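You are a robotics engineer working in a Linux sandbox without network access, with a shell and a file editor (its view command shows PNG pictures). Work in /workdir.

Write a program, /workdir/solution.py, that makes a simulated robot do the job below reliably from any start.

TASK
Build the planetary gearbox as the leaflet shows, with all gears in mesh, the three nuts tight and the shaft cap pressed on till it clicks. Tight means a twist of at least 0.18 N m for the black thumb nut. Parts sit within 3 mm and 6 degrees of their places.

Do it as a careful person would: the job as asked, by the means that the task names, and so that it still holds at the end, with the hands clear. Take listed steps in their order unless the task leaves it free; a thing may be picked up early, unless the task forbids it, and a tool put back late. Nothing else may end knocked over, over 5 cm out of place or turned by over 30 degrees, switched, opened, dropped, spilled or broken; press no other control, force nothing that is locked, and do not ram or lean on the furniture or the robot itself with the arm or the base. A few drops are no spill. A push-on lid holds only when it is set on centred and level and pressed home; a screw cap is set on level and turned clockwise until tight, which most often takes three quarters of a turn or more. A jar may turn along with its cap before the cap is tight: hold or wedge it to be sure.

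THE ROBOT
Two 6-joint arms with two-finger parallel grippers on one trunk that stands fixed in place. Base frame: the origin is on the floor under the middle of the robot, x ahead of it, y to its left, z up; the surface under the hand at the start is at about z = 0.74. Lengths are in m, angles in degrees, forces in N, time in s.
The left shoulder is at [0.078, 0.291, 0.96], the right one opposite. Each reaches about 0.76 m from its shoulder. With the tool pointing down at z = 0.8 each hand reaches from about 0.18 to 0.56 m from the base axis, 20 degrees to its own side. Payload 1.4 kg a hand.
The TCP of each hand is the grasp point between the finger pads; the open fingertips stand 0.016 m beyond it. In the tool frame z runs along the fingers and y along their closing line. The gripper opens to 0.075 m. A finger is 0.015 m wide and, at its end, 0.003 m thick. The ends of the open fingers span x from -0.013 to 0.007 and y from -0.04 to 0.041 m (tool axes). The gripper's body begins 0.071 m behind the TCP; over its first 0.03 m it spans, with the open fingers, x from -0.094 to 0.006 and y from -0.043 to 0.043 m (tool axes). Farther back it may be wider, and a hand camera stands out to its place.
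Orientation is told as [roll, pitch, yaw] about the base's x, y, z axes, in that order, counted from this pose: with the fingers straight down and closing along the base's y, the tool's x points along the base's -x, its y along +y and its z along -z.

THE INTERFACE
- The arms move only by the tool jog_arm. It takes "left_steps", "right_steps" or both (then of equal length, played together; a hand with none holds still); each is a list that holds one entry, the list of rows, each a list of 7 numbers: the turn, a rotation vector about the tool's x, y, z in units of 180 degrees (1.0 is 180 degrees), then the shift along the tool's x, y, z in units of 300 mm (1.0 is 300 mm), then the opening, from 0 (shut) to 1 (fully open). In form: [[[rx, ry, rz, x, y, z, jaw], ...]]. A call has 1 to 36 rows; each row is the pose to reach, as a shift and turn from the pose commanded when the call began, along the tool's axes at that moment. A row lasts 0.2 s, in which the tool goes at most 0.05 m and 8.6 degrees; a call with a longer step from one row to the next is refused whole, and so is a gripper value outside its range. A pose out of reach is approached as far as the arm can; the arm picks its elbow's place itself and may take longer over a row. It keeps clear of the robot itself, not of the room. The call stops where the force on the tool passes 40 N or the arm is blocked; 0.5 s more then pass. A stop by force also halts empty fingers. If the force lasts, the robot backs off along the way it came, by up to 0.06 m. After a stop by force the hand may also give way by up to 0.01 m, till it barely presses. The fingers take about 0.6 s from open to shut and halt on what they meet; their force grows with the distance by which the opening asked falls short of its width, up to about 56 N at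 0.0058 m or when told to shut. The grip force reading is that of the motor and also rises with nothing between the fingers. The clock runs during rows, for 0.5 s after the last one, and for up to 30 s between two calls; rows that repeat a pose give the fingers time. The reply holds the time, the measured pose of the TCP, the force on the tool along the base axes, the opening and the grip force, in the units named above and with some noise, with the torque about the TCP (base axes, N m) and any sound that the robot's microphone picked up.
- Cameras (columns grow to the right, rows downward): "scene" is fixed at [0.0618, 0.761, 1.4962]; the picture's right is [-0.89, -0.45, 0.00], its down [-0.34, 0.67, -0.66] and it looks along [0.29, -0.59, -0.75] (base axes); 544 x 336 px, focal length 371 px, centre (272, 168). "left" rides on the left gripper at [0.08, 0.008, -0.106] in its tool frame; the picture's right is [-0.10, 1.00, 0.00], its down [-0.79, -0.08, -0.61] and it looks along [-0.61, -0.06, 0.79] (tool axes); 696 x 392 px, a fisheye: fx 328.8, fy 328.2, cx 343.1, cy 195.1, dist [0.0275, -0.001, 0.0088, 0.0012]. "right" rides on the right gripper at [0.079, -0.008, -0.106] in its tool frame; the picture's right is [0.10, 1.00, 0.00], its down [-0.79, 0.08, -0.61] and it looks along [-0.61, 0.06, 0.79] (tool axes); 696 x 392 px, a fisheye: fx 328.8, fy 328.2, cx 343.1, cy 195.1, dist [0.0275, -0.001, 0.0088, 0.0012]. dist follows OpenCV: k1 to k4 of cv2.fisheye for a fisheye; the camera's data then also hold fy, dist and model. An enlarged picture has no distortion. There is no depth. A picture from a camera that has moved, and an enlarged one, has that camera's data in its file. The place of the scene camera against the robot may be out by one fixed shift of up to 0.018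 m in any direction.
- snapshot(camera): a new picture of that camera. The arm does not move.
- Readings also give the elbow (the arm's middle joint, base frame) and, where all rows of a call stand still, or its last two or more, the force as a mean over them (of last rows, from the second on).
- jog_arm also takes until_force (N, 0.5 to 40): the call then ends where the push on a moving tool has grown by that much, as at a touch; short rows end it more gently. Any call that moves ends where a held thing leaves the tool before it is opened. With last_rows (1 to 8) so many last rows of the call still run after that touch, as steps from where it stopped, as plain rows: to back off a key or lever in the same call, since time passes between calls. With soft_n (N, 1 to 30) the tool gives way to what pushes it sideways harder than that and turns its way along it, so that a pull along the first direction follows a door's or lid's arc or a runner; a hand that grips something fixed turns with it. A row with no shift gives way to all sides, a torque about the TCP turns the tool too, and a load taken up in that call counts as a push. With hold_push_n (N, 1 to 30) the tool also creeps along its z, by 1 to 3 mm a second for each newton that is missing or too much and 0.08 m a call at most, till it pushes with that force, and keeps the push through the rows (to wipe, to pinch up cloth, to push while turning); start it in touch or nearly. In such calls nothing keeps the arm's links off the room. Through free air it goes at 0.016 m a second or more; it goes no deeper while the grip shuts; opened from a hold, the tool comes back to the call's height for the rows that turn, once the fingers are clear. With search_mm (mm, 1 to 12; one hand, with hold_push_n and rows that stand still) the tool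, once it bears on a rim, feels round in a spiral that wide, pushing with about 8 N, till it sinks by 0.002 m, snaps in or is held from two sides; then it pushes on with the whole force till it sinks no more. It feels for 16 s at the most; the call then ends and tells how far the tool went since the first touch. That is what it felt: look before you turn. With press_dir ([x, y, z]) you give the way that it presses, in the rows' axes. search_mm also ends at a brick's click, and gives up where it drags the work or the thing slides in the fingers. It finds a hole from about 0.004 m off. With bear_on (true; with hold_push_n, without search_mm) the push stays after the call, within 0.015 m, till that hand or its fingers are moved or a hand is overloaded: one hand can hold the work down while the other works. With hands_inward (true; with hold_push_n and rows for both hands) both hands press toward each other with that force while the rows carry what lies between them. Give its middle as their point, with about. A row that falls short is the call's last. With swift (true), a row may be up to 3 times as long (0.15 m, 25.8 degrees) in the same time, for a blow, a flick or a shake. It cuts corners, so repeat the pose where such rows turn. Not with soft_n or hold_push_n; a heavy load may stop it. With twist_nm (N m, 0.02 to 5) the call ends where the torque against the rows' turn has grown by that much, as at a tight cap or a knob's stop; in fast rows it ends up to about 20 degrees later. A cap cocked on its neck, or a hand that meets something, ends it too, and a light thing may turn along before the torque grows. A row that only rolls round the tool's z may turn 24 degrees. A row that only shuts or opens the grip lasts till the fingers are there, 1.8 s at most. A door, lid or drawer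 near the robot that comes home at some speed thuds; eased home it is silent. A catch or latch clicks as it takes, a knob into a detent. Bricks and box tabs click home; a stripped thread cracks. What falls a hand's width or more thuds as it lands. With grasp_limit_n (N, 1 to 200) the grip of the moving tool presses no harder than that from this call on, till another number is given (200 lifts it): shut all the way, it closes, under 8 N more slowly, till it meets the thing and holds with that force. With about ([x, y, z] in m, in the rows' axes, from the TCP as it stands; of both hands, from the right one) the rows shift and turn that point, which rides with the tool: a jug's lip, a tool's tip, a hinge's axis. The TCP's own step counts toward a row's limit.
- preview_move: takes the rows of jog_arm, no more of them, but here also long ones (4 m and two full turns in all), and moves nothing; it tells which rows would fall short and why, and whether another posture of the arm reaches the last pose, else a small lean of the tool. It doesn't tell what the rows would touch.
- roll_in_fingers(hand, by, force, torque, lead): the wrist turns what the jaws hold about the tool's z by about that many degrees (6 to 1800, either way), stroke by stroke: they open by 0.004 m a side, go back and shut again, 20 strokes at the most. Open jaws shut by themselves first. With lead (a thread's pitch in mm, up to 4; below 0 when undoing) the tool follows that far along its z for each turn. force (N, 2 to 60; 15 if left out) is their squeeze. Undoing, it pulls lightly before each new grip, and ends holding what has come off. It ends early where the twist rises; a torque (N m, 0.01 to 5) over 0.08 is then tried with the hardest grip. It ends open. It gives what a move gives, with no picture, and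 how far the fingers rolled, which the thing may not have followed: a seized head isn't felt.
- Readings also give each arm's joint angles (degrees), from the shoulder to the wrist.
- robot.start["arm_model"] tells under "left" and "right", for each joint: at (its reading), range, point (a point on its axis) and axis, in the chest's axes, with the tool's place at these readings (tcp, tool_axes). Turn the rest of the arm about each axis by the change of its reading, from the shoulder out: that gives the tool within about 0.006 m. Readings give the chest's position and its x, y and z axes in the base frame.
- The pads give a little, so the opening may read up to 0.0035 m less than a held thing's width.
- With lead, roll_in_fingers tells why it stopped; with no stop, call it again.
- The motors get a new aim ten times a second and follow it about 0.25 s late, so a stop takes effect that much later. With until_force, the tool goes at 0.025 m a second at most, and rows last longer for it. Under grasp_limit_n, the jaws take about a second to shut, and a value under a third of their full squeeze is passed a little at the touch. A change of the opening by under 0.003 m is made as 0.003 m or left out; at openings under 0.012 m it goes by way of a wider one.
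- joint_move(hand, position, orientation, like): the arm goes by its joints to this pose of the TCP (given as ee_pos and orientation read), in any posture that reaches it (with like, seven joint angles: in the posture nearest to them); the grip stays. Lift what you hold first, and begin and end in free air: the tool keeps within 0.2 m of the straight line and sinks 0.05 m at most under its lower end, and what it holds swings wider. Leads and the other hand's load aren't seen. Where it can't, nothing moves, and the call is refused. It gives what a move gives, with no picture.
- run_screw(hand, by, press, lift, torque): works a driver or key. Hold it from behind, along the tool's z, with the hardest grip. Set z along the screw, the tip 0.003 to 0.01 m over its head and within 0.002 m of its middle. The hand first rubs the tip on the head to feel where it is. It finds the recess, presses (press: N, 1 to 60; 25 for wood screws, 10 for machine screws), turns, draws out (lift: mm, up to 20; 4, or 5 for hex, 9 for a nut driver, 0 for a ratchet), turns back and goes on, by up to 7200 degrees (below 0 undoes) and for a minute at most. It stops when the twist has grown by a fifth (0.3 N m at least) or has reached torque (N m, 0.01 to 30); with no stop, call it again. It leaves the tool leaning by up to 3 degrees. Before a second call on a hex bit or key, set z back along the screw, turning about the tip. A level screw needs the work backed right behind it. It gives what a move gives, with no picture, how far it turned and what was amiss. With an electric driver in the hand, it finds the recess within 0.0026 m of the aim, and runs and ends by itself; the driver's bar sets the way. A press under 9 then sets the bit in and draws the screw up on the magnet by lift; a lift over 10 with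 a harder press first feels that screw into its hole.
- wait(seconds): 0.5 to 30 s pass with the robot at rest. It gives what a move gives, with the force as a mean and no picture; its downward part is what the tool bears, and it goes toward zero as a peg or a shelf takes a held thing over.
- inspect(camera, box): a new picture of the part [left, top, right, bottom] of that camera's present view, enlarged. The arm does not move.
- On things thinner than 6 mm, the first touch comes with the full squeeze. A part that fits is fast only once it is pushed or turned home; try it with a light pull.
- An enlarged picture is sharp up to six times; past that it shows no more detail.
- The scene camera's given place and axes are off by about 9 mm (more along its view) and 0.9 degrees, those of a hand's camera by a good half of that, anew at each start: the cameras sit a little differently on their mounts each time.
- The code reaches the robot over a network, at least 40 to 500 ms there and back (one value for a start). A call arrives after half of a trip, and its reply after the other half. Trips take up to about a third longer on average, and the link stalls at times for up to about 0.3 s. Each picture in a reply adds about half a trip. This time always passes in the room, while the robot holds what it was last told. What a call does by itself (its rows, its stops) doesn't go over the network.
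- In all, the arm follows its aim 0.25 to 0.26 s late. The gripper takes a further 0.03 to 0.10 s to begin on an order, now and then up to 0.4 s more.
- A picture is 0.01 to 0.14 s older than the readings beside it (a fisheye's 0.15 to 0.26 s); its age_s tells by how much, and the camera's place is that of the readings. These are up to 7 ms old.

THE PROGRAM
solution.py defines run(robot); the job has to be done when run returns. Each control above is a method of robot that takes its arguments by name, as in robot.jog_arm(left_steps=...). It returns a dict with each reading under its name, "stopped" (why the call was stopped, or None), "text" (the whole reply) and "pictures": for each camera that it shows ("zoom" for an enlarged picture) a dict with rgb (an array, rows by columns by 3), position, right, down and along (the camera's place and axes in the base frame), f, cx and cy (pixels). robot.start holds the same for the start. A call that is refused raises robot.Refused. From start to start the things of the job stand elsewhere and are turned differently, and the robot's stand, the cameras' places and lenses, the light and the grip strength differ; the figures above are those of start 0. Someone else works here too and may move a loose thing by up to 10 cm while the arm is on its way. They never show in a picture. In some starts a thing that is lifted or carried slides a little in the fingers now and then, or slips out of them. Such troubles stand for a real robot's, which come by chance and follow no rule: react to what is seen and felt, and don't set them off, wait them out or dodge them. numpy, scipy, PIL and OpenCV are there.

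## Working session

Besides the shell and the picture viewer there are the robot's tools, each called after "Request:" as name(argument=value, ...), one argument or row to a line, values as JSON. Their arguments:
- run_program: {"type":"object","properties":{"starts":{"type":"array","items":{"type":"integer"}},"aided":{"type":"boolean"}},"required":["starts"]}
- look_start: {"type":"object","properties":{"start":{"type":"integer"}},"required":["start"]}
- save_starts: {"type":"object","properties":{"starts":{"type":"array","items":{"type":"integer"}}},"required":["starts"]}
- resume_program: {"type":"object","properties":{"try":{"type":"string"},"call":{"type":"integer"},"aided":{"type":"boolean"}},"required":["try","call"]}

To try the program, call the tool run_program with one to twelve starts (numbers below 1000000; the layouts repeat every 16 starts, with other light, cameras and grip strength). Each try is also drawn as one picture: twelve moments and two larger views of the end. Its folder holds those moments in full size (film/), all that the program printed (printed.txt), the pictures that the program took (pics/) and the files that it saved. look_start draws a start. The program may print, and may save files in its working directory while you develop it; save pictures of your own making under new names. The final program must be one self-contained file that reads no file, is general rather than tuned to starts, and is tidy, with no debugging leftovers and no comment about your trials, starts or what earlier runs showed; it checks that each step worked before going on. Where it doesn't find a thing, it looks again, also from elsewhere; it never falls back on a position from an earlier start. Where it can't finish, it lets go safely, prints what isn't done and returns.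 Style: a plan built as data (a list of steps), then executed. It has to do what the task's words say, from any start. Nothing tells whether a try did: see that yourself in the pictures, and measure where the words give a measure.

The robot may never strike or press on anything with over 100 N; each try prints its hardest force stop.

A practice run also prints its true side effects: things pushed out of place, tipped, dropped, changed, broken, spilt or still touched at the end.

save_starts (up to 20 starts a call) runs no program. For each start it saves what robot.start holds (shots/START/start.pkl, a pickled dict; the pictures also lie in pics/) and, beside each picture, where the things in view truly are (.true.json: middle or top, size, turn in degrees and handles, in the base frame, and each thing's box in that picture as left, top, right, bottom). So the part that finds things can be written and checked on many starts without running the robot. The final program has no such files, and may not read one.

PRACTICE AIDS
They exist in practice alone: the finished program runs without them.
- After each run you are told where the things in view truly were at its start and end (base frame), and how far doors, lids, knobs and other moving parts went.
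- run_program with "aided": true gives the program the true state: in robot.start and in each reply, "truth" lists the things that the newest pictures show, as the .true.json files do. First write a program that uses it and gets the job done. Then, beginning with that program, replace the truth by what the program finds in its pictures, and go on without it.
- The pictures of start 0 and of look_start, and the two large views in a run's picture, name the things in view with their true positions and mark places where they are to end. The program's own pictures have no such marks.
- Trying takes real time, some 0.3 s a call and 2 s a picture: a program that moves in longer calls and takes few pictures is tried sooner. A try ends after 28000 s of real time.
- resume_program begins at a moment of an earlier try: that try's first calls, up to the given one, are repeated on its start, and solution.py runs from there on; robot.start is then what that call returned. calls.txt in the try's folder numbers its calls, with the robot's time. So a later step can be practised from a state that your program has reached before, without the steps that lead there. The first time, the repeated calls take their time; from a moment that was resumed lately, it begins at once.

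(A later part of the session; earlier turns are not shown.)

```bash
cd /workdir && cat src/h_scene.py src/i_ways.py
```

```text
# ------------------------------------------------------------------ finding the parts and keeping track of them

TRAY_FIT, GOOD_FIT, SURE_FIT = 0.4, 0.5, 0.67
SAFE = TABLE + 150
SIZE_ERROR = 0.12
UNKNOWN_PLACE = [8, 8, 2.5, 0.2, 0.2, 60]  # sigmas of shift and turn
PUSHED = [8, 8, 0.5, 0.1, 0.1, 10]
HOME_SPOTS = {"left": (400, 400), "right": (400, -200)}
SEARCH_SPOTS = [(440, 110), (540, -180), (520, 420), (320, -280), (320, 480), (320, 230), (320, -40), (640, -220), (580, 200),
                (480, -420), (600, -30), (460, 600)]
CALIBRATION_VIEWS = [(-70, 0, -10), (-30, 15, 15), (30, -15, 15), (70, 0, -10)]  # turn, bank, least tilt


class Scene:
    """The two arms, the parts that have been found, and those that are still missing."""

    def __init__(self, robot, kinds):
        self.belief = Belief()
        self.left, self.right = self.arms = [Arm(robot, side, self.belief) for side in ("left", "right")]
        self.bodies, self.missing = [], [Body(self.belief, kind) for kind in kinds]
        self.base = next(body for body in self.missing if body.kind == "base")
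        self.sizes = {kind: self.belief.add([SIZE_ERROR])[0] for kind in SHAPES}
        self.trays, self.snags, self.working = [], [], None

    def things(self, but=None):
        """All that may be in a hand's way."""
        return [thing for thing in (*self.bodies, *self.trays, *self.snags) if thing is not but]

    def use(self, arm):
        """Gets the other arm out of the way."""
        if arm is not self.working:
            self.park(self.right if arm is self.left else self.left)
            self.working = arm
        return arm

    def park(self, arm):
        self.travel(arm, pose((270, 440 * arm.sign, TABLE + 225), attitude(30 * arm.sign, 0)))

    def travel(self, arm, end, level=SAFE, **options):
        """Goes up to a safe level, across, and down to a pose."""
        ends = [shifted(tool, UP * max(level - tool[2, 3], 0)) for tool in (arm.at(), end)]
        if arm.move(*ends, end, stride=30 if arm.load else 42, **options)["stopped"]:
            raise Trouble("the arm was stopped on its way")
        arm.take_bearings()

    def vantage(self, arm, point, distance, turn=0.0, bank=0.0, least_tilt=-10):
        """A pose at a safe height from which the camera sees a point clear of the fingers."""
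        for tilt, farther in itertools.product(range(least_tilt, 50, 5), (0, 40, 80)):
            axes = attitude(arm.bearing(point) + turn, tilt, bank)
            tool = pose(point - axes @ ((distance + farther) * np.array([-0.33, 0, 0.944]) + arm.mount[:3, 3]), axes)
            if tool[2, 3] >= SAFE and arm.ease(tool) > 3:
                return tool
        return None

    def in_the_way(self, arm, body):
        """All that may hide a body from an arm's camera."""
        here = body.at()[:2, 3]
        others = [(other.shape, other.at()) for other in (*self.bodies, *self.trays) if other is not body]
        return [(shape, at) for shape, at in others if norm(at[:2, 3] - here) < shape.radius + body.shape.radius + 60] \
            + hand_blocks(arm.at(), arm.gap)

    def apparent(self, arm, body):
        """A body's pose as a camera sees it: one that looks a little too small seems farther off."""
        at = body.at()
        ray = apply(at, UP * body.shape.height / 2) - arm.camera()[:3, 3]
        return shifted(at, ray * self.belief.mean[self.sizes[body.kind]] / body.shape.radius)

    def sight(self, arm, view, body):
        """Fits a body in a view. Returns the fit and a function that takes it into the belief."""
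        view.camera, expected = arm.camera(), self.apparent(arm, body)
        slopes = self.belief.slopes(lambda: inverse(arm.camera()) @ self.apparent(arm, body),
                                    [*arm.slots(), *arm.mount_error, *body.slots(), self.sizes[body.kind]])
        ray = apply(inverse(expected), view.camera[:3, 3])
        before = slopes @ self.belief.spread @ slopes.T + spread_of(0.12, 0.05 + 4 / body.shape.radius)
        before[:3, :3] += np.outer(ray, ray) * (0.07 / body.shape.radius) ** 2
        fit = best_fit(view, body.shape, expected, before, self.in_the_way(arm, body))
        return fit, lambda: self.belief.absorb(slopes, before, difference(fit.at, expected), fit.spread)

    def observe(self, arm, view, body):
        """Whether a body is seen about where it is believed to be; if so, the belief is sharpened."""
        fit, take = self.sight(arm, view, body)
        if fit.score >= GOOD_FIT:
            take()
        return fit.score >= GOOD_FIT

    def track(self, arm, view, body, drift):
        """Like observe, for a body that may have moved by about drift since it was last seen."""
        fit, take = self.sight(arm, view, body)
        if fit.score < SURE_FIT:
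            spread = self.belief.spread.copy()
            self.belief.loosen(body.slot, drift)
            moved, take_moved = self.sight(arm, view, body)
            if moved.score > max(fit.score + 0.05, GOOD_FIT):
                fit, take = moved, take_moved
            else:
                self.belief.spread = spread
        if fit.score >= GOOD_FIT:
            take()
        return fit.score >= GOOD_FIT

    def lose(self, body):
        self.bodies.remove(body)
        self.missing.append(body)

    def view_of(self, arm, body, extra=15):
        return arm.look(apply(body.at(), UP * body.shape.height / 3), max(body.shape.radius, body.shape.height / 2) + extra)

    def visit(self, arm, body, drift, distance=260, turn=0.0):
        """Goes to look at a body. Returns whether it was seen."""
        tool = self.vantage(arm, apply(body.at(), UP * body.shape.height / 3), distance, turn)
        if tool is not None:
            self.travel(self.use(arm), tool, rest=2)
        return tool is not None and self.track(arm, self.view_of(arm, body, 30), body, drift)

    def locate(self, body, drift):
        """Looks for a body about where it should be, from several sides; if that fails, it counts as missing."""
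        arms = sorted(self.arms, key=lambda arm: norm(arm.shoulder - body.at()[:3, 3]) - 150 * (arm is self.working))
        if not any(self.visit(arm, body, drift, 240, turn) for arm in arms for turn in (0, 60, -60)):
            self.lose(body)
        return body in self.bodies

    def find_fingers(self, arm):
        """Learns how the camera sits from where it sees the open fingertips."""
        view = arm.look(apply(arm.at(), (0, 0, 8)), 52)
        slopes = self.belief.slopes(lambda: inverse(arm.camera()) @ arm.at(), arm.mount_error)
        before = slopes @ self.belief.spread @ slopes.T + spread_of((0.5, 0.3, 0.5), 0.8)
        tips = Fingertips(arm.gap)
        fit = max((refine(view, tips, at, arm.at(), before, reach=2.5) for at in search(view, tips, arm.at(), 20, depth=18)),
                  key=lambda fit: fit.score)
        if fit.score >= GOOD_FIT:
            self.belief.absorb(slopes, before, difference(fit.at, arm.at()), fit.spread)

    def find_tray(self, arm, spot):
        """Looks for the rim of a tray round a spot."""
        self.travel(arm, self.vantage(arm, np.r_[spot, TABLE], 400), rest=2)
        tray = Body(self.belief, "tray")
        guesses = [upright((*at[:2, 3], TABLE), yaw_of(at))
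                   for at in search(Overview(arm).plan(), tray.shape, upright((*spot, TABLE)), 160, np.arange(-90, 90, 1.5))]
        tray.anchor = guesses[0]
        view, spread = self.view_of(arm, tray, 0), spread_of((4, 4, 0.5), (0.05, 0.05, 0.7))
        fit = max((refine(view, tray.shape, at, at, spread, self.in_the_way(arm, tray), 3) for at in guesses), key=lambda fit: fit.score)
        dlog("tray", fit.score, fit.at[:3, 3], yaw_of(fit.at), overlay(view, tray.shape, fit.at, (), "0000 tray " + arm.side))
        if fit.score > TRAY_FIT:
            tray.anchor = fit.at
            self.trays.append(tray)

    def calibrate(self, arm, point):
        """Learns an arm's errors by looking at the largest part near a point from all sides."""
        near = [body for body in self.bodies if norm(body.at()[:2, 3] - point) < 230]
        for body in sorted(near, key=lambda body: norm(body.at()[:2, 3] - point) - 5 * body.shape.radius)[:1]:
            for turn, bank, tilt in CALIBRATION_VIEWS:
                tool = self.vantage(arm, body.at()[:3, 3], 290, turn, bank, tilt)
                if tool is not None:
                    self.travel(arm, tool, rest=2)
                    view = self.view_of(arm, body, 60)
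                    for other in [body, *sorted(set(near) - {body}, key=lambda other: -other.shape.radius)]:
                        if view.inside(view.project(other.at()[:3, 3]), 50):
                            self.observe(arm, view, other)

    def discover(self, arm, spot, kinds=SHAPES, turn=0.0):
        """Looks down on a spot of the table and takes in the missing parts round it."""
        spot = np.r_[spot, TABLE]
        tool = self.vantage(arm, spot, 350, turn - 0.7 * arm.bearing(spot), least_tilt=10)
        if tool is None:
            return
        self.travel(self.use(arm), tool, rest=2)
        for colour, width, seen in sorted(Overview(arm).spots(), key=lambda found: -found[1]):
            point, eye = apply(arm.camera(), seen), arm.camera()[:3, 3]
            wanted = {body.kind: body for body in self.missing if body.kind in kinds and body.shape.colour == colour
                      and body.shape.radius < width < 2.2 * body.shape.radius + body.shape.height + 8}
            known = "base" not in wanted and any(self.shows_at(body, colour, point, eye) for body in self.bodies)
            if wanted and not known and norm(point - spot) < 240:
                self.identify(arm, point, list(wanted.values()))

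    @staticmethod
    def shows_at(body, colour, point, eye):
        """Whether a known body accounts for a patch of colour."""
        ray = (eye - point) / (eye - point)[2]
        heights = body.at()[2, 3] + np.linspace(0, body.shape.height, 5) - point[2]
        miss = norm((point + np.outer(heights, ray) - body.at()[:3, 3])[:, :2]).min()
        return miss < (0.5 * body.shape.radius + 12 if colour == body.shape.colour else body.shape.radius)

    def identify(self, arm, point, wanted):
        """Looks closer at a patch of colour and takes it for the wanted part that fits it best, if any does."""
        view = arm.look(point, max(body.shape.radius + body.shape.height / 3 for body in wanted) + 25)
        trials = []
        for body in wanted:
            middle = view.on_level(view.project(point), TABLE + 2 + min(body.shape.height / 2, 0.3 * body.shape.radius + 12))
            body.attach(None, upright((*middle[:2], TABLE + 2.5), yaw_of(body.at())), UNKNOWN_PLACE)
            trials.append((*self.sight(arm, view, body), body))
        for fit, _, body in sorted(trials, key=lambda trial: -trial[0].score):
            if (fit.score >= GOOD_FIT + 0.05 and fit.count > 0.55 * len(Outline(view, body.shape, fit.at).points)
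                    and has_its_colour(view, body.shape, fit.at)):
                body.attach(None, upright((*fit.at[:2, 3], TABLE + 2.5), yaw_of(fit.at)), [20, 20, 2.5, 0.2, 0.2, 5])
                if self.observe(arm, view, body):
                    self.missing.remove(body)
                    self.bodies.append(body)
                    body.met = True
                return

    def arm_for(self, point):
        return min(self.arms, key=lambda arm: norm(arm.shoulder[:2] - point[:2]))

    def look_for(self, kinds, turn=0.0):
        """Searches the table for the missing parts of some kinds, first where they were last."""
        lasts = [body.at()[:2, 3] for body in self.missing if body.kind in kinds and body.met]
        for spot in [*lasts, *sorted(SEARCH_SPOTS, key=lambda spot: norm(lasts[0] - spot) if lasts else 0)]:
            if any(body.kind in kinds for body in self.missing):
                self.discover(self.arm_for(spot), spot, kinds, turn)

    def find(self, kind):
        """Makes sure that every part of a kind is known, searching from other sides if need be."""
        for turn in (0, 50, -50):
            self.look_for([kind], turn)
        if any(body.kind == kind for body in self.missing):
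            raise Trouble(f"a {kind} isn't to be found")

    def survey(self):
        """Learns both arms' errors and finds the whole kit."""
        for arm in (self.right, self.left):
            self.use(arm).set_opening(JAW)
            spot = HOME_SPOTS[arm.side]
            self.travel(arm, self.vantage(arm, np.r_[spot, TABLE], 350), rest=2)
            self.find_fingers(arm)
            self.discover(arm, spot, set(SHAPES) - {"base"})
            self.calibrate(arm, spot)
            self.find_tray(arm, spot)
        self.find("base")
        for arm in self.arms:
            self.visit(arm, self.base, PUSHED, 300)
        self.look_for(SHAPES)
# ------------------------------------------------------------------ choosing an arm, a grip and a way to the seat

NIP = np.array([0.5, 0.0, 12.5])
TILTS = (0, 10, 20, 28, 36, 44)
ROUND = range(0, 180, 15)
GRIPS = {  # where in the part, direction of closing, width, height of the fingertips
    "base": [((0, 0), a, 8, 92) for a in ROUND],
    "spacer": [((0, 0), a, 16, 2) for a in ROUND],
    "red carrier": [(polar(21, a), a + 90, 17, 2.5) for a in THIRDS],
    "yellow carrier": [(polar(21, a), a + 90, 17, 21) for a in THIRDS],
    "ring": [(polar(51, a + b), a + b, 6, 13.5) for a in THIRDS for b in (30, 45, 60, 75, 90)],
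    "planet": [((0, 0), a, 16, 11.5) for a in ROUND],
    "sun": [((0, 0), a, 18, 23) for a in ROUND],
    "bridge": [(polar(r, a), a + 90, 18, 1.8) for a in THIRDS for r in (30, 42)],
    "nut": [((0, 0), a, 26, 5) for a in ROUND],
    "crank": [((0, 0), a, 28, 2) for a in range(45, 136, 15)] + [((38, 0), a, 14, 16) for a in ROUND],
    "cap": [((0, 0), a, 19, 3.5) for a in ROUND],
}
OPEN_TO_LEAVE = 8.0
Take = namedtuple("Take", "cost wider higher aside")  # the fingers open less, grip higher and aside as room gets scarce
TAKES = [Take(0, 15, 0, 0), Take(1.5, 9, 0, 0), Take(2.5, 9, 3, 0), Take(3, 9, 2, 3), Take(3, 9, 2, -3)]
Way = namedtuple("Way", "cost body arm grip seat yaw")


class Grip:
    """A way to hold a part: the tool's pose in the part's frame."""

    def __init__(self, xy, closing, width, tips, tilt, wider):
        axes = attitude(closing - 90, tilt)
        depth = ((NIP - FINGER[0].corners) @ axes[2]).max()
        self.hold = pose(np.r_[xy, tips + depth] - axes @ NIP, axes)
        self.width, self.tips, self.tilt, self.opening = width, tips, tilt, width + wider


def grips_of(kind, take):
    return [Grip(xy + polar(take.aside, closing + 90), closing + flip, width, tips + take.higher, tilt, take.wider)
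            for tilt in TILTS for xy, closing, width, tips in GRIPS[kind] for flip in (0, 180)]


class Seat(namedtuple("Seat", "host place yaws entry meshes", defaults=[False])):
    """Where a part is to go: a place in a host's frame, the yaws allowed there, the top of what it slides onto,
    and whether its teeth have to mesh."""

    def at(self, yaw, above=0.0):
        local = upright(self.place + above * UP, yaw)
        return self.host.at() @ local if self.host else local

    def depth(self):
        return self.entry - self.place[2]


class Room:
    """Rates poses of the hand among the things as they stand."""

    def __init__(self, bodies):
        self.points = np.vstack([apply(body.at(), body.shape.skin) for body in bodies])
        self.known = {}

    def rate(self, arm, tool, gap, most):
        """The strain of going down to a pose and the height at which the hand has to stop above it, at most `most`."""
        key = (arm.side, gap, *np.round(tool[:3].ravel(), 1))
            self.known[key] = np.inf, 0.0
            if arm.ease(tool) > 2:
                above = max(headroom(tool, gap, self.points, 2.0), TABLE - lowest_point(tool, gap))
                ease = min(arm.ease(shifted(tool, UP * rise)) for rise in (above, max(SAFE - tool[2, 3], 0)))
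                if ease > 2:
                    self.known[key] = (max(22 - ease, 0) / 10) ** 2, above
        strain, above = self.known[key]
        return (strain + above / 7 if above <= most else np.inf), above

    def landing(self, arm, hold, width, seat):
        """The cost, yaw and height of the best way to let a held part into a seat."""
        rated = [(self.rate(arm, seat.at(yaw) @ hold, width + OPEN_TO_LEAVE, max(seat.depth() - 6, 1.5)), yaw) for yaw in seat.yaws]
        return min((cost + seat.meshes * max(above - 7, 0), yaw, above) for (cost, above), yaw in rated)


def takings(arms, things, candidates, take):
    """The ways to take one of some parts, cheapest first: cost, part, arm and grip."""
    room, found = Room(things), []
    for body, arm in itertools.product(candidates, arms):
        at = body.at()
        for grip in grips_of(body.kind, take) if norm(at[:2, 3] - arm.shoulder[:2]) < 720 else ():
            cost = take.cost + ((grip.tilt - 10) / 12) ** 2 + room.rate(arm, at @ grip.hold, grip.opening, 1.0)[0]
            found += [(cost, body, arm, grip)] if cost < np.inf else []
    return sorted(found, key=lambda taking: taking[0])


def ways_to(seats, arms, things, candidates):
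    """For each seat, the cheapest way to bring one of some parts there; where there is none, its cost is endless."""
    room = Room([thing for thing in things if thing not in candidates])
    ways = [Way(np.inf, None, None, None, seat, None) for seat in seats]
    for take in TAKES:
        for cost, body, arm, grip in takings(arms, things, candidates, take) if any(take.cost < way.cost for way in ways) else ():
            for k, way in enumerate(ways):
                if cost < way.cost:
                    landing, yaw, _ = room.landing(arm, grip.hold, grip.width, way.seat)
                    if cost + landing < way.cost:
                        ways[k] = Way(cost + landing, body, arm, grip, way.seat, yaw)
    return ways
```

```bash
cd /workdir && cat src/j_work.py
```

```text
# ------------------------------------------------------------------ taking parts and putting them in their seats

IN_HAND = [0.5, 0.5, 0.4, 0.7, 0.7, 1.5]
SLID = [3, 3, 3, 5, 5, 5]
SEATED = [0.3, 0.3, 0.25, 0.3, 0.3, 0.3]
UNSEATED = [0.5, 0.5, 6, 3, 3, 10]
TURNING = ("red carrier", "yellow carrier", "planet", "sun", "crank", "nut", "cap")
HOPS = [(0, 0), (0, 0), (-2, 0), (2, 0), (0, 2), (0, -2), (-4, 0), (4, 0)]  # ahead and aside, where a hole is missed
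ANY_YAW = range(0, 360, 15)
SLOW = 12.0
AWKWARD = 3.5  # the cost of a way from which a detour is considered


class Workshop(Scene):
    """The moves that the building is made of."""

    def __init__(self, robot, kinds):
        super().__init__(robot, kinds)
        self.seated, self.vacant = [], []

    def rise(self, arm, level=SAFE):
        tool = arm.at()
        if tool[2, 3] < level - 2:
            arm.move(shifted(tool, UP * (level - tool[2, 3])), stride=SLOW, rest=2)
            arm.take_bearings()

    def grasp(self, arm, body, grip):
        """Looks at a part from just above, goes down and shuts the fingers on it."""
        self.use(arm).opening = grip.opening
        planned, clear = body.at(), UP * (body.shape.height - grip.tips + 12)
        self.travel(arm, shifted(planned @ grip.hold, clear + 12 * UP), rest=2)
        if not self.track(arm, self.view_of(arm, body, 25), body, PUSHED):
            self.locate(body, PUSHED)
            raise Trouble(f"the {body.kind} isn't seen where it was")
        tool = body.at() @ grip.hold
        if norm(difference(tool, planned @ grip.hold)) > 14 or headroom(tool, grip.opening, Room(self.things()).points, 0.0) > 2.5:
            raise Trouble(f"the {body.kind} doesn't lie as it did")
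        arm.move(shifted(tool, clear), tool, stride=8, rest=2, until_force=30)
        if arm.at()[2, 3] > tool[2, 3] + 5:
            self.note_snags(arm)
            raise Trouble(f"the fingers met something beside the {body.kind}")
        arm.set_opening(0)
        if not arm.holds(grip.width):
            self.belief.loosen(body.slot, PUSHED)
            if arm.gap > grip.width:
                self.note_snags(arm)
            raise Trouble(f"the grip on the {body.kind} missed")

    def note_snags(self, arm):
        """Keeps later grips away from where the fingertips stand."""
        for along, side in itertools.product((-4, 5), (-1, 1)):
            snag = Body(self.belief, "snag")
            snag.anchor = upright(apply(arm.at(), (along, side * (arm.gap / 2 + 1), 16)) - snag.shape.height * UP)
            self.snags.append(snag)

    def take(self, way):
        self.grasp(way.arm, way.body, way.grip)
        if way.body.parent is None and way.body is not self.base:
            self.vacant.append((way.body.at(), way.body.shape.radius))
        way.body.gripped(way.arm, apply(way.grip.hold, NIP), IN_HAND)
        way.arm.load, way.arm.grip = way.body, way.grip

    def carry(self, arm, to):
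        """Takes the held part up over all things, and across until it hangs over a pose."""
        over_all = TABLE + SHAFT_TOP + 12
        self.rise(arm, arm.at()[2, 3] + over_all - arm.load.at()[2, 3])
        self.travel(arm, shifted(to, UP * (over_all - to[2, 3])) @ inverse(arm.load.local()), rest=2)

    def let_go(self, arm, host, at, sigmas):
        body, arm.load = arm.load, None
        arm.set_opening(arm.grip.width + OPEN_TO_LEAVE)
        body.attach(host, at, sigmas)
        self.rise(arm)

    def spare_seats(self, body):
        """The places on the table where parts have lain that are free and have room for this one."""
        others = [other for other in self.bodies if other is not body]
        return [Seat(None, home[:3, 3], ANY_YAW if radius > body.shape.radius + 5 else [yaw_of(home)], home[2, 3])
                for home, radius in self.vacant if radius >= body.shape.radius
                and not any(norm(other.at()[:2, 3] - home[:2, 3]) < min(radius, other.shape.radius) + 15 for other in others)]

    def put_aside(self, arm, seats):
        """Sets the held part down on the table, in the easiest of some places."""
        body = arm.load
        room = Room(self.things(but=body))
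        rated = [(*room.landing(arm, inverse(body.local()), arm.grip.width, seat), seat) for seat in seats]
        cost, yaw, _, seat = min(rated, key=lambda entry: entry[0], default=(np.inf, 0, 0, None))
        if cost == np.inf:
            raise Trouble(f"there is no place to put the {body.kind} down")
        self.carry(arm, seat.at(yaw))
        arm.move(seat.at(yaw, 14) @ inverse(body.local()), stride=20)
        arm.move(seat.at(yaw, -1) @ inverse(body.local()), stride=3, rest=2, until_force=20)
        self.let_go(arm, None, seat.at(yaw), [3, 3, 1, 0.2, 0.2, 5])

    def free_spot(self, wish):
        """The place nearest to a wish where the base has bare table all round it, or None."""
        self.travel(self.use(self.left), self.vantage(self.left, wish, 350), rest=2)
        overview = Overview(self.left)
        hues = cv2.medianBlur(overview.rgb, 9) + 1.0
        hues /= hues.sum(2, keepdims=True)
        from_base = norm(GROUND[..., :2] - self.base.at()[:2, 3])
        around = overview.valid & (np.abs(from_base - 92) < 6)
        if not around.any():
            return None
        bare = (overview.valid & (norm(hues - np.median(hues[around], axis=0)) < 0.04)) | (from_base < 88)
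        room = CELL * cv2.distanceTransform(bare.astype(np.uint8), cv2.DIST_L2, 5)
        best = np.unravel_index((norm(GROUND - wish) + 6 * np.maximum(92 - room, 0)).argmin(), room.shape)
        return GROUND[best] if room[best] > 80 else None

    def stand_base(self):
        """Sets the base down near the arms, turned so that its posts are least in the left hand's way."""
        at = self.base.at()
        wish = np.array([max(min(body.at()[0, 3] for body in self.bodies) + 35, 330), at[1, 3], TABLE])
        spot = self.free_spot(wish) if at[0, 3] > wish[0] + 25 else None
        place = at[:3, 3] if spot is None else np.r_[spot[:2], at[2, 3]]
        turn = wrap(self.left.bearing(place) + 30 - yaw_of(at), 60)
        if norm(place - at[:3, 3]) < 15 and abs(turn) < 10:
            return
        way, = ways_to([Seat(None, place, [yaw_of(at) + turn], place[2])], self.arms, self.things(), [self.base])
        if way.cost == np.inf:
            raise Trouble("the base is out of reach")
        self.take(way)
        arm, end = way.arm, way.seat.at(way.yaw) @ way.grip.hold
        arm.move(shifted(arm.at(), 14 * UP), stride=5)
        arm.move(shifted(end, 12 * UP), stride=SLOW, swing=4)
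        arm.move(end, stride=3, rest=2)
        at = self.base.at()
        self.let_go(arm, None, upright(np.r_[at[:2, 3], place[2]], yaw_of(at)), [4, 4, 1, 0.15, 0.15, 3])
        if not self.locate(self.base, PUSHED):
            raise Trouble("the base didn't get where it was to go")

    def watch(self, arm, seat, body):
        """Takes one picture of the gearbox and a part. Returns whether the part was seen."""
        for part in self.seated:
            self.belief.loosen(part.slot, [0.05, 0.05, 0, 0, 0, 1.0 if part.kind in TURNING else 0.05])
        self.belief.loosen(self.base.slot, [0.3, 0.3, 0, 0, 0, 0.2])
        middle = 0.65 * apply(body.at(), UP * body.shape.height / 3) + 0.35 * apply(self.base.at(), 40 * UP)
        view = arm.look(middle, 80)
        if not self.track(arm, view, self.base, PUSHED):
            raise Trouble("the gearbox isn't seen where it was")
        if seat.host is not self.base:
            self.track(arm, view, seat.host, [0, 0, 0, 0, 0, 15])
        return self.track(arm, view, body, SLID if body is arm.load else UNSEATED)

    def line_up(self, arm, seat, yaw, above):
        """Brings the held part to a height over its seat, looking and correcting until it is there."""
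        body = arm.load
        for attempt in range(4):
            if not self.watch(arm, seat, body):
                raise Trouble(f"the {body.kind} isn't seen in the hand")
            miss = difference(body.at(), seat.at(yaw, above))
            dlog("miss", miss)
            if norm(miss[:2]) < 0.9 + 0.2 * attempt and -2.5 < miss[2] < 4.5 and norm(miss[3:]) < 2:
                return
            if attempt:
                arm.take_bearings(0.7)
            goal = seat.at(yaw, above) @ inverse(body.local())
            arm.move(shifted(goal, UP * max(miss[2], 0)), goal, stride=SLOW, rest=3)

    def insert(self, arm, seat):
        """Carries the held part over its seat and slides it on as far as the hand can follow. Returns its yaw."""
        body = arm.load
        cost, yaw, above = Room(self.things(but=body)).landing(arm, inverse(body.local()), arm.grip.width, seat)
        if cost == np.inf:
            raise Trouble(f"the {body.kind} can't be brought to its seat as it is held")

        def tool(height, turn=0.0):
            return seat.at(yaw + turn, height) @ inverse(body.local())

        def lower(height, *stations, **options):
            """Whether the part gets down to a height."""
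            arm.move(*stations, rest=2, until_force=28, **options)
            dlog("lower", height, difference(body.at(), seat.at(yaw, height)))
            return difference(body.at(), seat.at(yaw, height))[2] < 3

        self.carry(arm, seat.at(yaw))
        entered = max(above, seat.depth() - 8)
        for ahead, aside in HOPS:
            self.line_up(arm, seat, yaw, seat.depth() + 5)
            hop = spin(UP * angles_of(arm.at())[0]) @ (ahead, aside, 0)
            if lower(entered, shifted(tool(seat.depth() + 3), hop), shifted(tool(entered - 1), hop), stride=2.5):
                break
            arm.move(shifted(arm.aim(), UP * (seat.depth() + 7 - entered)), stride=5, rest=2)
            arm.take_bearings()
        else:
            raise Trouble(f"the {body.kind} doesn't slide on")
        if entered > above + 1:
            self.belief.loosen(body.slot, [1, 1, 0.5, 0.5, 0.5, 0.5])
            self.watch(arm, seat, body)
            dlog("entered", difference(body.at(), seat.at(yaw, entered)))
            if not lower(above, tool(above), stride=5) and body.kind in TURNING:
                lower(above, *(tool(above + 2, turn) for turn in (-6, 6, -12, 12, 0)), tool(above), swing=3)
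        return yaw

    def sits(self, arm, seat, body):
        """Whether a part is seen to be down in its seat."""
        if not self.watch(arm, seat, body) and not self.locate(body, UNSEATED):
            return False
        miss = difference(body.at(), seat.at(yaw_of(body.local())))
        dlog("sits", body.kind, miss)
        return norm(miss[:2]) < 2.5 and -4 < miss[2] < 2.2 and norm(miss[3:5]) < 6

    def detour(self, body, direct):
        """A way to a spare place from which a part gets to its seat more easily than it does now, or None."""
        def to_go(way, at):
            return min(way.cost, 20 + norm(at[:2, 3] - direct.seat.at(0)[:2, 3]) / 25)

        others, least, best = self.things(but=body), to_go(direct, body.at()) - 1.5, None
        for way in ways_to(self.spare_seats(body), self.arms, self.things(), [body]):
            if 0.3 * way.cost < least:
                there = Body(Belief(), body.kind)
                there.anchor = way.seat.at(way.yaw)
                cost = 0.3 * way.cost + to_go(*ways_to([direct.seat], self.arms, [*others, there], [there]), there.at())
                if cost < least:
                    least, best = cost, way
        return best

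    def way_for(self, kind, seats):
        """The way to the hardest of some seats, after moving a part to a better place if that helps."""
        for detours_left in (2, 1, 0):
            loose = [body for body in self.bodies if body.kind == kind and body not in self.seated]
            loose = [body for body in loose if body.parent] or loose
            way = max(ways_to(seats, self.arms, self.things(), loose), key=lambda way: way.cost)
            body = way.body or min(loose, key=lambda body: norm(body.at()[:2, 3] - self.base.at()[:2, 3]))
            detour = self.detour(body, way) if way.cost > AWKWARD and detours_left else None
            dlog("WAY", way.arm and (way.arm.side, way.grip.tilt, way.grip.opening), "cost %.1f" % way.cost, detour and ("DETOUR", detour.arm.side, detour.grip.tilt, detour.seat.place, detour.cost))
            if detour is None:
                break
            self.take(detour)
            self.put_aside(detour.arm, [detour.seat._replace(yaws=[detour.yaw])])
        if way.cost == np.inf:
            self.snags.clear()
            self.locate(body, PUSHED)
            raise Trouble(f"there is no way to bring the {kind} to its seat")
        return way

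    def fit(self, kind, seats_of):
        """Takes a part of a kind and puts it into one of its seats that is still free."""
        self.find(kind)
        way = self.way_for(kind, [seat for seat in seats_of(self) if all(norm(body.at()[:3, 3] - seat.at(0)[:3, 3]) > 9
                                                                         for body in self.seated if body.kind == kind)])
        arm, body, seat = way.arm, way.body, way.seat
        self.take(way)
        arm.heard.clear()
        yaw = self.insert(arm, seat)
        self.let_go(arm, seat.host, seat.at(yaw), np.add(SEATED, [0, 0, 0, 0, 0, 4 if kind in TURNING else 0]))
        if not self.sits(arm, seat, body):
            raise Trouble(f"the {kind} doesn't sit in its seat")
        self.seated.append(body)
        body.seat = seat
        if kind not in TURNING:
            self.base.shape = self.base.shape.joined(body.shape, upright(seat.place))
            self.bodies.remove(body)

    def recover(self):
        """After a trouble: gets the hands empty and up, and makes sure of the gearbox."""
        arm = self.working
        if arm.load and not arm.holds(arm.grip.width):
            body, arm.load = arm.load, None
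            body.attach(None, upright((*body.at()[:2, 3], TABLE), yaw_of(body.at())), UNKNOWN_PLACE)
            self.lose(body)
        if arm.load:
            self.put_aside(arm, self.spare_seats(arm.load))
        if arm.opening == 0:
            arm.set_opening(arm.gap + OPEN_TO_LEAVE)
        self.rise(arm)
        if self.base in self.missing or not self.locate(self.base, PUSHED):
            self.find("base")

    def leave(self):
        """Puts down what is held and takes the hands clear."""
        arm = self.working
        try:
            if arm.load and arm.holds(arm.grip.width):
                self.put_aside(arm, self.spare_seats(arm.load))
        except Trouble as trouble:
            print(trouble)
        arm.load = None
        arm.set_opening(arm.gap + OPEN_TO_LEAVE)
        self.rise(arm)
        self.park(arm)
```

```bash
cd /workdir && cat src/k_fasten.py src/m_plan.py z_main.py m_dev.py hooks.py build.py t16.py load.py lg.py
```

```text
# ------------------------------------------------------------------ nuts and cap

THREAD, PITCH = 6.0, 1.0  # how far a nut runs down its post, and how far in a turn
TWIST = 0.3  # N m
STROKE_STEP, LONGEST_STROKE, LAST_STROKES = 7.5, 165.0, 30.0
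BEAR_DOWN = 11.0  # how far below a nut the hand aims to hold the gearbox still with its weight
OPEN_TO_SWING = 20.0


class Fitter(Workshop):
    """Adds the moves that make things fast."""

    def best_stroke(self, nut):
        """The arm, the grip and the falling yaws of the longest stroke round a nut."""
        room, seat = Room(self.things(but=nut)), nut.seat
        xy, _, width, tips = GRIPS["nut"][0]
        strokes = []
        for arm, tilt in itertools.product(self.arms, TILTS[:5]):
            grip = Grip(xy, 90, width, tips, tilt, OPEN_TO_SWING)
            yaws = arm.bearing(seat.at(0)[:3, 3]) - yaw_of(seat.at(0)) + np.arange(LONGEST_STROKE / 2, -90, -STROKE_STEP)
            free = [room.rate(arm, seat.at(yaw, -THREAD) @ grip.hold, grip.opening, 0.5)[0] < 2 for yaw in yaws]
            for is_free, run in itertools.groupby(zip(free, yaws), key=lambda pair: pair[0]):
                run = [yaw for _, yaw in run]
                if is_free and len(run) > 4:
                    strokes.append((len(run) - abs(tilt - 10) / 6 + (arm is self.working), arm, grip, run))
        if not strokes:
            raise Trouble("no hand has room to turn the nut")
        return max(strokes, key=lambda stroke: stroke[0])[1:]

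    def tighten(self):
        """Turns the last nut down its thread, stroke by stroke, until it twice withstands the twist."""
        nut = self.seated[-1]
        seat, (arm, grip, yaws) = nut.seat, self.best_stroke(nut)
        dlog("STROKE", arm.side, grip.tilt, yaws[0], yaws[-1])

        def tool(yaw, above=0.0):
            return seat.at(yaw, nut.local()[2, 3] - seat.place[2] + above) @ grip.hold

        self.use(arm).opening = grip.opening
        self.travel(arm, tool(yaws[0], 25), rest=2)
        self.watch(arm, seat, nut)
        arm.move(tool(yaws[0]), stride=8, rest=2)
        withstood = 0
        for stroke in itertools.count():
            arm.set_opening(0)
            if not arm.holds(grip.width):
                raise Trouble("the grip on the nut missed")
            to_go = 360 * THREAD / PITCH - nut.wound
            last = withstood or to_go < 2 * STROKE_STEP
            if last:
                arm.move(tool(yaws[0], -BEAR_DOWN), stride=4, rest=2)
            ahead = [yaw for yaw in yaws[1:] if yaws[0] - yaw < (LAST_STROKES + 1 if last else to_go)]
            reply = arm.move(*(tool(yaw, -BEAR_DOWN if last else -1.5) for yaw in ahead),
                             swing=4 if last else 8, dwell=0, twist_nm=TWIST)
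            turn = wrap(-yaw_of(inverse(seat.at(yaws[0])) @ arm.at() @ inverse(grip.hold)) - 90) + 90
            withstood = withstood + 1 if reply["stopped"] else 0
            dlog("stroke", stroke, "to go %.0f" % to_go, "by %.1f" % turn, withstood, reply["stopped"], nut.local()[2, 3])
            nut.wound += turn
            nut.anchor = nut.anchor @ upright(-UP * PITCH * turn / 360, -turn)
            back = [tool(yaw) for yaw in np.linspace(yaws[0] - turn, yaws[0], int(abs(turn) / 21) + 2)]
            arm.follow([*back[:1] * (3 if last else 0), grip.opening, *back[1:]], rest=2, swift=True)
            arm.take_bearings()
            if last or stroke % 4 == 3:
                before = yaw_of(self.base.at())
                self.belief.loosen(nut.slot, [0, 0, 0.3, 0, 0, 9])
                self.watch(arm, seat, nut)
                withstood += wrap(before - yaw_of(self.base.at())) > 4
                if norm(difference(arm.aim(), tool(yaws[0]))) > 3:
                    arm.move(tool(yaws[0]), stride=8, rest=2)
            if withstood >= 2 or to_go < -540:
                break
        self.rise(arm)
        dlog("tight at", nut.local()[:3, 3])
        if withstood < 2 or nut.local()[2, 3] > seat.place[2] - THREAD + 1.5:
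            raise Trouble("the nut doesn't come tight")

    def clicked(self):
        return any("snap" in sound or "click" in sound for arm in self.arms for sound in arm.heard)

    def press_cap(self):
        """Presses the cap, which rests on the shaft, straight down until it clicks."""
        cap = self.seated[-1]
        if self.clicked():
            return
        for _, _, arm, grip in takings(self.arms, self.bodies, [cap], TAKES[0])[:1]:
            self.grasp(arm, cap, grip)
            held = arm.at()
            for depth in (10, 16, 22):
                if not self.clicked():
                    arm.move(shifted(held, -depth * UP), stride=2.5, rest=3)
            arm.follow([*arm.line(arm.aim(), held, 5, 7), held, grip.width + OPEN_TO_LEAVE], rest=0)
            self.rise(arm)
        if not self.clicked():
            raise Trouble("the cap hasn't clicked")
# ------------------------------------------------------------------ the plan

BETWEEN_POSTS = [a + b for a in THIRDS for b in (47, 60, 73)]


def on_posts(z):
    return lambda shop: [Seat(shop.base, np.r_[polar(POST_CIRCLE, a), z], ANY_YAW, POST_TOP) for a in THIRDS]


def on_shaft(z, yaws=ANY_YAW):
    return lambda shop: [Seat(shop.base, z * UP, yaws, SHAFT_TOP)]


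def over_posts(z):
    return lambda shop: [Seat(shop.base, z * UP, THIRDS, POST_TOP)]


def last_seated(shop, kind):
    return [body for body in shop.seated if body.kind == kind][-1]


def on_pins(kind, z):
    """Planets on a carrier's pins, turned so that their teeth meet the gaps of the ring."""
    def seats(shop):
        host = last_seated(shop, kind)
        phase = -3 * yaw_of(host.local())
        return [Seat(host, np.r_[polar(PIN_CIRCLE, a), z], phase + np.arange(0, 360, 30), z + 18, True) for a in THIRDS]
    return seats


def between_planets(kind, z):
    """A sun gear on the shaft, turned so that its teeth meet the gaps of a carrier's planets."""
    return lambda shop: [Seat(shop.base, z * UP, 4 * yaw_of(last_seated(shop, kind).local()) + np.arange(0, 360, 30), SHAFT_TOP, True)]


def on_hexagon(shop):
    return [Seat(last_seated(shop, "sun"), 36 * UP, range(30, 360, 60), 47)]


PLAN = [  # what is done, by which move, and with what
    ("finding the parts", Fitter.survey),
    ("standing the base within reach", Fitter.stand_base),
    *3 * [("a spacer on a post", Fitter.fit, "spacer", on_posts(14))],
    ("the red carrier on the shaft", Fitter.fit, "red carrier", on_shaft(14, BETWEEN_POSTS)),
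    ("the lower ring gear", Fitter.fit, "ring", over_posts(24)),
    *3 * [("a lower planet", Fitter.fit, "planet", on_pins("red carrier", 10))],
    ("the yellow carrier", Fitter.fit, "yellow carrier", between_planets("red carrier", 24)),
    ("the upper ring gear", Fitter.fit, "ring", over_posts(52)),
    *3 * [("an upper planet", Fitter.fit, "planet", on_pins("yellow carrier", 28))],
    ("the sun gear", Fitter.fit, "sun", between_planets("yellow carrier", 52)),
    ("the bridge", Fitter.fit, "bridge", over_posts(80)),
    *3 * [("a nut on a post", Fitter.fit, "nut", on_posts(94)), ("tightening a nut", Fitter.tighten)],
    ("the crank", Fitter.fit, "crank", on_hexagon),
    ("the cap on the shaft", Fitter.fit, "cap", on_shaft(99.5)),
    ("pressing the cap home", Fitter.press_cap),
]
KIT = ["base", *(step[2] for step in PLAN if step[1] is Fitter.fit)]
ATTEMPTS = 8


def perform(shop, name, move, *details):
    """Does one step, setting things right and trying again after a trouble. Returns whether it is done."""
    for attempt in range(ATTEMPTS):
        try:
            if attempt:
                shop.recover()
            move(shop, *details)
            return True
        except (Trouble, shop.left.robot.Refused) as trouble:
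            print(f"{name}: {trouble}")
    return False


def run(robot):
    shop, steps = Fitter(robot, KIT), list(PLAN)
    while steps and perform(shop, *steps[0]):
        steps.pop(0)
    shop.leave()
    print("not done: " + ", ".join(step[0] for step in steps) if steps else "the gearbox is built")
import traceback
def truth_line():
    t=getattr(DEV,'truth',None)
    return '; '.join(f"{x['name']} {np.array(x.get('middle',x.get('top')))*1000}" for x in t) if t else ''
def run(robot):
    robot=Counting(robot)
    cfg=dict(resume=None,stop=99,extra=None,keep=(),attempts=4); cfg['t0']=robot.start.get('time',999); exec(open('/workdir/cfg.py').read(),cfg); DEV.keep=cfg['keep']
    if cfg['resume']:
        Arm.heard=[]
        shop=restore('/workdir/runs/'+cfg['resume'],robot)
        for a in shop.arms:
            if a.side+'_ee_pos' in robot.start: a.read(robot.start)
        if cfg.get('fix'): exec(open('/workdir/'+cfg['fix']).read(),globals()); fix(shop)
    else: shop=Fitter(robot,KIT); shop.k=0
    ok=True
    while ok and shop.k<min(cfg['stop'],len(PLAN)):
        name,move,*details=PLAN[shop.k]; ok=False
        for attempt in range(getattr(shop,'attempt',0),cfg['attempts']):
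            shop.attempt=attempt; save(shop,f'state_{shop.k:02d}_c{DEV.calls}.pkl'); dlog('STEP',shop.k,name,attempt or '')
            try:
                if attempt: shop.recover()
                move(shop,*details); ok=True; break
            except (Trouble,robot.Refused) as e:
                print(DEV.calls,name,':',e); dlog('TROUBLE',repr(e))
        shop.k+=ok; shop.attempt=0
        if shop.k==1: dump(shop)
    save(shop,f'state_{shop.k:02d}_c{DEV.calls}.pkl')
    if cfg['extra']: exec(open('/workdir/'+cfg['extra']).read(),globals()); extra(shop,robot)
    dump(shop); shop.leave()
    if DEV.keep: pickle.dump(DEV.views,open('views.pkl','wb'))
    print('steps done',shop.k,'of',len(PLAN),'cpu %.0f'%time.process_time())
# ---- dev hooks (not part of the final program)
import os, pickle, sys, time, types, io
np.set_printoptions(precision=2, suppress=True, linewidth=170)
class DEV: calls=0; n=0; views=[]; log=None; t=0.0; keep=False
def dlog(*a):
    if DEV.log is None: DEV.log=open('dev.txt','w',buffering=1)
    print(f'[{DEV.calls} {DEV.t:.0f}s]',*a,file=DEV.log)
class Counting:
    def __init__(s,robot): s.r=robot; s.start=robot.start; s.Refused=robot.Refused
    def __getattr__(s,name):
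        def call(**kw):
            DEV.calls+=1
            r=getattr(s.r,name)(**kw); DEV.t=r.get('time',DEV.t); DEV.last=r
            if name not in ('inspect','snapshot'):
                side=kw.get('hand') or ('left' if 'left_steps' in kw else 'right')
                opts={k:v for k,v in kw.items() if not k.endswith('_steps')}; rows=kw.get(side+'_steps',[[]])[0]
                extra=[l for l in r['text'].split('\n') if not l.startswith(('left_','right_','time','chest','left joints allow','right joints allow'))]
                dlog('  ',name,side,len(rows),opts or '',np.array(r[side+'_ee_pos'])*1000,r[side+'_orientation'],'F',r[side+'_contact_force'],'T',r[side+'_wrist_torque'],'gap %.1f'%(1000*r[side+'_finger_gap']),r[side+'_finger_force'],' | '.join(extra)[:300])
            if 'truth' in r: DEV.truth=r['truth']
            return r
        return call
def overlay(view,shape,at,others,name):
    im=np.ascontiguousarray((255*(view.rgb[...,::-1]/255)**0.7).astype(np.uint8)); o=Outline(view,shape,at,others)
    for p,w in zip(o.pixels,o.weight): cv2.circle(im,tuple(int(v) for v in p*16),16,(0,255,0) if w>0.5 else (255,0,255),-1,cv2.LINE_AA,4)
    cv2.putText(im,name,(5,24),0,0.8,(255,255,255),2); os.makedirs('fits',exist_ok=True); cv2.imwrite('fits/'+name.replace(' ','_')+'.jpg',im,[1,80])
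_sight=Scene.sight
def sight(self,arm,view,body):
    t=time.time(); exp=body.at(); fit,take=_sight(self,arm,view,body); DEV.n+=1
    name=f'{DEV.n:04d} c{DEV.calls} {body.kind} {fit.score:.2f}'
    dlog(f'fit {DEV.n}',arm.side[0],body.kind,f'score {fit.score:.2f} n {fit.count} d',difference(fit.at,exp),'at',fit.at[:3,3],f'yaw {yaw_of(fit.at):.1f} ({time.time()-t:.1f}s)')
    oth=self.in_the_way(arm,body); overlay(view,body.shape,fit.at,oth,name)
    if DEV.keep and body.kind in DEV.keep: DEV.views.append(dict(n=DEV.n,kind=body.kind,rgb=view.rgb.astype(np.uint8),f=view.f,c=view.centre,cam=view.camera,at=fit.at,exp=exp,tool=arm.at(),gap=arm.gap,score=fit.score))
    return fit,take
Scene.sight=sight
_ff=Scene.find_fingers
def ff(self,arm):
    lk=arm.look; got=[]
    arm.look=lambda *a:(got.append(lk(*a)),got[-1])[1]
    _ff(self,arm); del arm.look; v=got[0]; v.camera=arm.camera(); overlay(v,Fingertips(arm.gap),arm.at(),(),f'0000 tips {arm.side}')
    dlog('mount',arm.side,self.belief.mean[arm.mount_error])
Scene.find_fingers=ff
def dump(scene):
    sd=np.sqrt(np.diag(scene.belief.spread))
    for a in scene.arms: dlog(a.side,'errors',scene.belief.mean[a.errors],'sd',sd[a.errors],'mount',scene.belief.mean[a.mount_error],sd[a.mount_error])
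    for b in scene.bodies: dlog(' ',b.kind,b.at()[:3,3],'yaw %.1f'%yaw_of(b.at()),sd[b.slot])
    dlog('sizes',{k:round(float(scene.belief.mean[i]),2) for k,i in scene.sizes.items()})
    dlog('missing',[b.kind for b in scene.missing])
class Saver(pickle.Pickler):
    def persistent_id(s,o):
        if isinstance(o,Counting): return ('robot',)
        if isinstance(o,Shape) and any(v is o for v in SHAPES.values()): return ('shape',next(k for k,v in SHAPES.items() if v is o))
        if isinstance(o,type) and globals().get(o.__name__) is o and o.__module__==Scene.__module__: return ('class',o.__name__)
def save(obj,name):
    with open(name,'wb') as f: Saver(f).dump((obj,DEV.calls,DEV.n))
def restore(name,robot):
    class U(pickle.Unpickler):
        def persistent_load(s,p): return robot if p[0]=='robot' else SHAPES[p[1]] if p[0]=='shape' else globals()[p[1]]
    obj,DEV.calls,DEV.n=U(open(name,'rb')).load(); return obj
_follow=Arm.follow
def follow(self,path,rest=1,**o):
    r=_follow(self,path,rest,**o); want=self.command
    if len(path)>1: dlog('     lag',self.reading[:3,3]-want[:3,3],rotvec(self.reading[:3,:3]@want[:3,:3].T))
    return r
Arm.follow=follow

"""build.py main.py [nohooks] -> solution.py"""
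import glob,sys
parts=[open(f).read().rstrip()+'\n' for f in sorted(glob.glob('/workdir/src/[a-y]_*.py'))]
clean='--clean' in sys.argv
extra=[open(f).read().rstrip()+'\n' for f in sys.argv[1:] if f!='--clean']
if clean: parts=[''.join(l for l in p.splitlines(True) if not l.strip().startswith('dlog(')) for p in parts]
open('/workdir/solution.py','w').write('\n\n'.join(parts+extra))
import builtins,symtable
def check(text):
    top=symtable.symtable(text,'solution.py','exec'); known={s.get_name() for s in top.get_symbols() if s.is_assigned() or s.is_imported() or s.is_namespace()}|set(dir(builtins))
    def walk(t):
        for s in t.get_symbols():
            if s.is_referenced() and (s.is_global() or t is top) and s.get_name() not in known|{'fix','extra'}: print('UNDEFINED',s.get_name(),'in',t.get_name())
        for c in t.get_children(): walk(c)
    walk(top)
check(open('/workdir/solution.py').read())
from load import *
import json,os
dlog=lambda *a:None
class Counting: pass
def restore(name):
    class U(pickle.Unpickler):
        def persistent_load(s,p): return None if p[0]=='robot' else SHAPES[p[1]] if p[0]=='shape' else globals()[p[1]]
    return U(open(name,'rb')).load()[0]
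def pic(run,name):
    p=json.load(open(f'runs/{run}/pics/{name}.json')); p['rgb']=cv2.imread(f'runs/{run}/pics/{name}.png')[...,::-1].copy(); return p
def true_cam(arm,p):
    arm.reading=camera_of(p)@inverse(arm.mount); return arm.camera()
def undist(arm,p,f=420,size=(900,760)):
    cam=true_cam(arm,p); u,v=np.meshgrid(np.arange(size[0])-size[0]/2,np.arange(size[1])-size[1]/2)
    pts=apply(cam,np.dstack([u/f,v/f,np.ones_like(u)])*100); px=arm.pixels(pts).astype('f')
    return View(cv2.remap(p['rgb'],px,None,cv2.INTER_CUBIC,borderMode=cv2.BORDER_REPLICATE),f,size[0]/2,size[1]/2,cam)
if __name__=='__main__':
    ims=[]
    for run in ('027_start20','027_start21','027_start22'):
        shop=restore(sorted(glob.glob(f'runs/{run}/state_01*'))[0])
        for fn in sorted(glob.glob(f'runs/{run}/pics/0[0-6]*_[lr]*.json'))[2:5]:
            name=os.path.basename(fn)[:-5]; arm=shop.left if 'left' in name else shop.right
            v=undist(arm,pic(run,name)); im=np.ascontiguousarray(v.rgb[...,::-1].astype(np.uint8)); cv2.putText(im,run+name,(5,30),0,1,(255,255,255),2); ims.append(im)
    mont(ims,3,'v/m.png',0.6)
import glob,pickle,sys
for _f in sorted(glob.glob('/workdir/src/[a-y]_*.py')): exec(compile(open(_f).read(),_f,'exec'))
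from mont import mont
def view_of(p):
    R=np.c_[p['right'],p['down'],p['along']]; u,s,vt=np.linalg.svd(R)
    return View(p['rgb'],p['f'],p['cx'],p['cy'],pose(np.array(p['position'])*1000,u@vt))
def draw(view,items,scale=1,gamma=0.7,crop=None):
    im=(255*(view.rgb[...,::-1]/255)**gamma).astype(np.uint8)
    if scale!=1: im=cv2.resize(im,None,fx=scale,fy=scale,interpolation=cv2.INTER_CUBIC)
    im=np.ascontiguousarray(im); allp=[]
    for k,(shape,at) in enumerate(items):
        o=Outline(view,shape,at,[it for j,it in enumerate(items) if j!=k]); allp.append(o.pixels)
        for p,sil in zip(o.pixels,o.weight>0.5):
            cv2.circle(im,tuple(int(v) for v in ((p+0.5)*scale-0.5)*16),14,(0,255,0) if sil else (255,0,255),-1,cv2.LINE_AA,4)
    if crop and len(allp[0]):
        lo=np.maximum(allp[0].min(0)-15,0)*scale; hi=(allp[0].max(0)+15)*scale
        im=im[int(lo[1]):int(hi[1]),int(lo[0]):int(hi[0])]; s=crop/max(im.shape[:2]); im=cv2.resize(im,None,fx=s,fy=s,interpolation=cv2.INTER_AREA if s<1 else cv2.INTER_CUBIC)
    return im
from scipy.spatial import cKDTree
np.set_printoptions(precision=2,suppress=True,linewidth=170)
def solve_shape(make,par,views,ats,free,reach=(2,1,0.6,0.4,0.3,0.3),prior=None,psig=1.5,others=None,verbose=True):
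    """joint Gauss-Newton on shape parameters and one pose per view; prior: list of (mean,spread)"""
    par=dict(par); p0=dict(par); ats=list(ats)
    for R in reach:
        S=make(par); Sd=[make({**par,k:par[k]+0.05}) for k in free]; n=len(free)
        H=np.zeros((n+6*len(views),)*2); g=np.zeros(len(H)); sc=[]
        for i,v in enumerate(views):
            ot=others[i] if others else ()
            pm,ps=prior[i] if prior else (ats[i],spread_of(10,3))
            f=refine(v,S,ats[i],pm,ps,ot,reach=R); ats[i]=at=f.at; sc.append(f.score)
            o=Outline(v,S,at,ot); s=v.scale_at(at[:3,3]); w=max(R*s*0.7,1)
            off,sure=match(*o.peaks(int(2.5*w+2)),w); W=sure*o.weight/(0.1*s+0.3)**2*0.25
            J=np.zeros((len(off),len(H))); J[:,n+6*i:n+6*i+6]=o.slopes(at)
            key=lambda p,a,w:np.c_[p,w*3]
            for k,S2 in enumerate(Sd):
                r2=S2.edges(apply(inverse(at),v.camera[:3,3])); d,j=cKDTree(key(r2[:,:3],0,r2[:,6:9])).query(key(o.points,0,o.away))
                dp=r2[j,:3]-o.points; al=o.along+r2[j,3:6]; al/=norm(al)[:,None]+1e-9
                dp-=(dp*al).sum(1)[:,None]*al
                dp[norm(dp)>0.2]=0
                J[:,k]=((v.project(apply(at,o.points+dp))-o.pixels)*o.normals).sum(1)/0.05
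            H+=J.T@(J*W[:,None]); g+=J.T@(W*off); F=np.linalg.inv(ps)
            H[n+6*i:n+6*i+6,n+6*i:n+6*i+6]+=F; g[n+6*i:n+6*i+6]-=F@difference(at,pm)
        for k,name in enumerate(free): H[k,k]+=1/psig**2; g[k]-=(par[name]-p0[name])/psig**2
        x=np.linalg.solve(H,g); sd=np.sqrt(np.diag(np.linalg.inv(H)))
        for k,name in enumerate(free): par[name]+=x[k]
        ats=[nudged(a,x[n+6*i:n+6*i+6]) for i,a in enumerate(ats)]
    if verbose: print('  '.join(f'{k}={par[k]:.2f}({sd[j]:.2f})' for j,k in enumerate(free)),'| scores',np.round(sc,2))
    return par,ats

def vw(e): return View(e['rgb'],e['f'],*e['c'],e['cam'])
"""lg.py RUN [-s] [from to]  compact log; -s = summary lines only"""
import sys,re,glob
a=sys.argv[1:]; short='-s' in a; a=[x for x in a if x!='-s']
run=sorted(glob.glob(f'/workdir/runs/{a[0]}*'))[-1]; lo=int(a[1]) if len(a)>1 else 0; hi=int(a[2]) if len(a)>2 else 1e9
for l in open(run+'/dev.txt'):
    m=re.match(r'\[(\d+) ',l)
    if not m or not lo<=int(m[1])<=hi: continue
    if short and ('jog_arm' in l and 'stop' not in l.lower() and 'sound' not in l.lower() or re.search(r'\] +(fit \d+ .* score (0\.[6-9]|1\.)|(left|right) errors|[a-z ]+ \[.*yaw)',l)): continue
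    l=re.sub(r' +',' ',l.replace('jog_arm ','').replace(', ',' ').replace('[ ','[').replace("'",'')); l=re.sub(r' \(\d+\.\ds\)','',l); l=re.sub(r'(\.\d)\d(?=[ \]])',r'\1',l) if ' fit ' not in l and ' T [' not in l else l
    print(l.rstrip()[:260])
```

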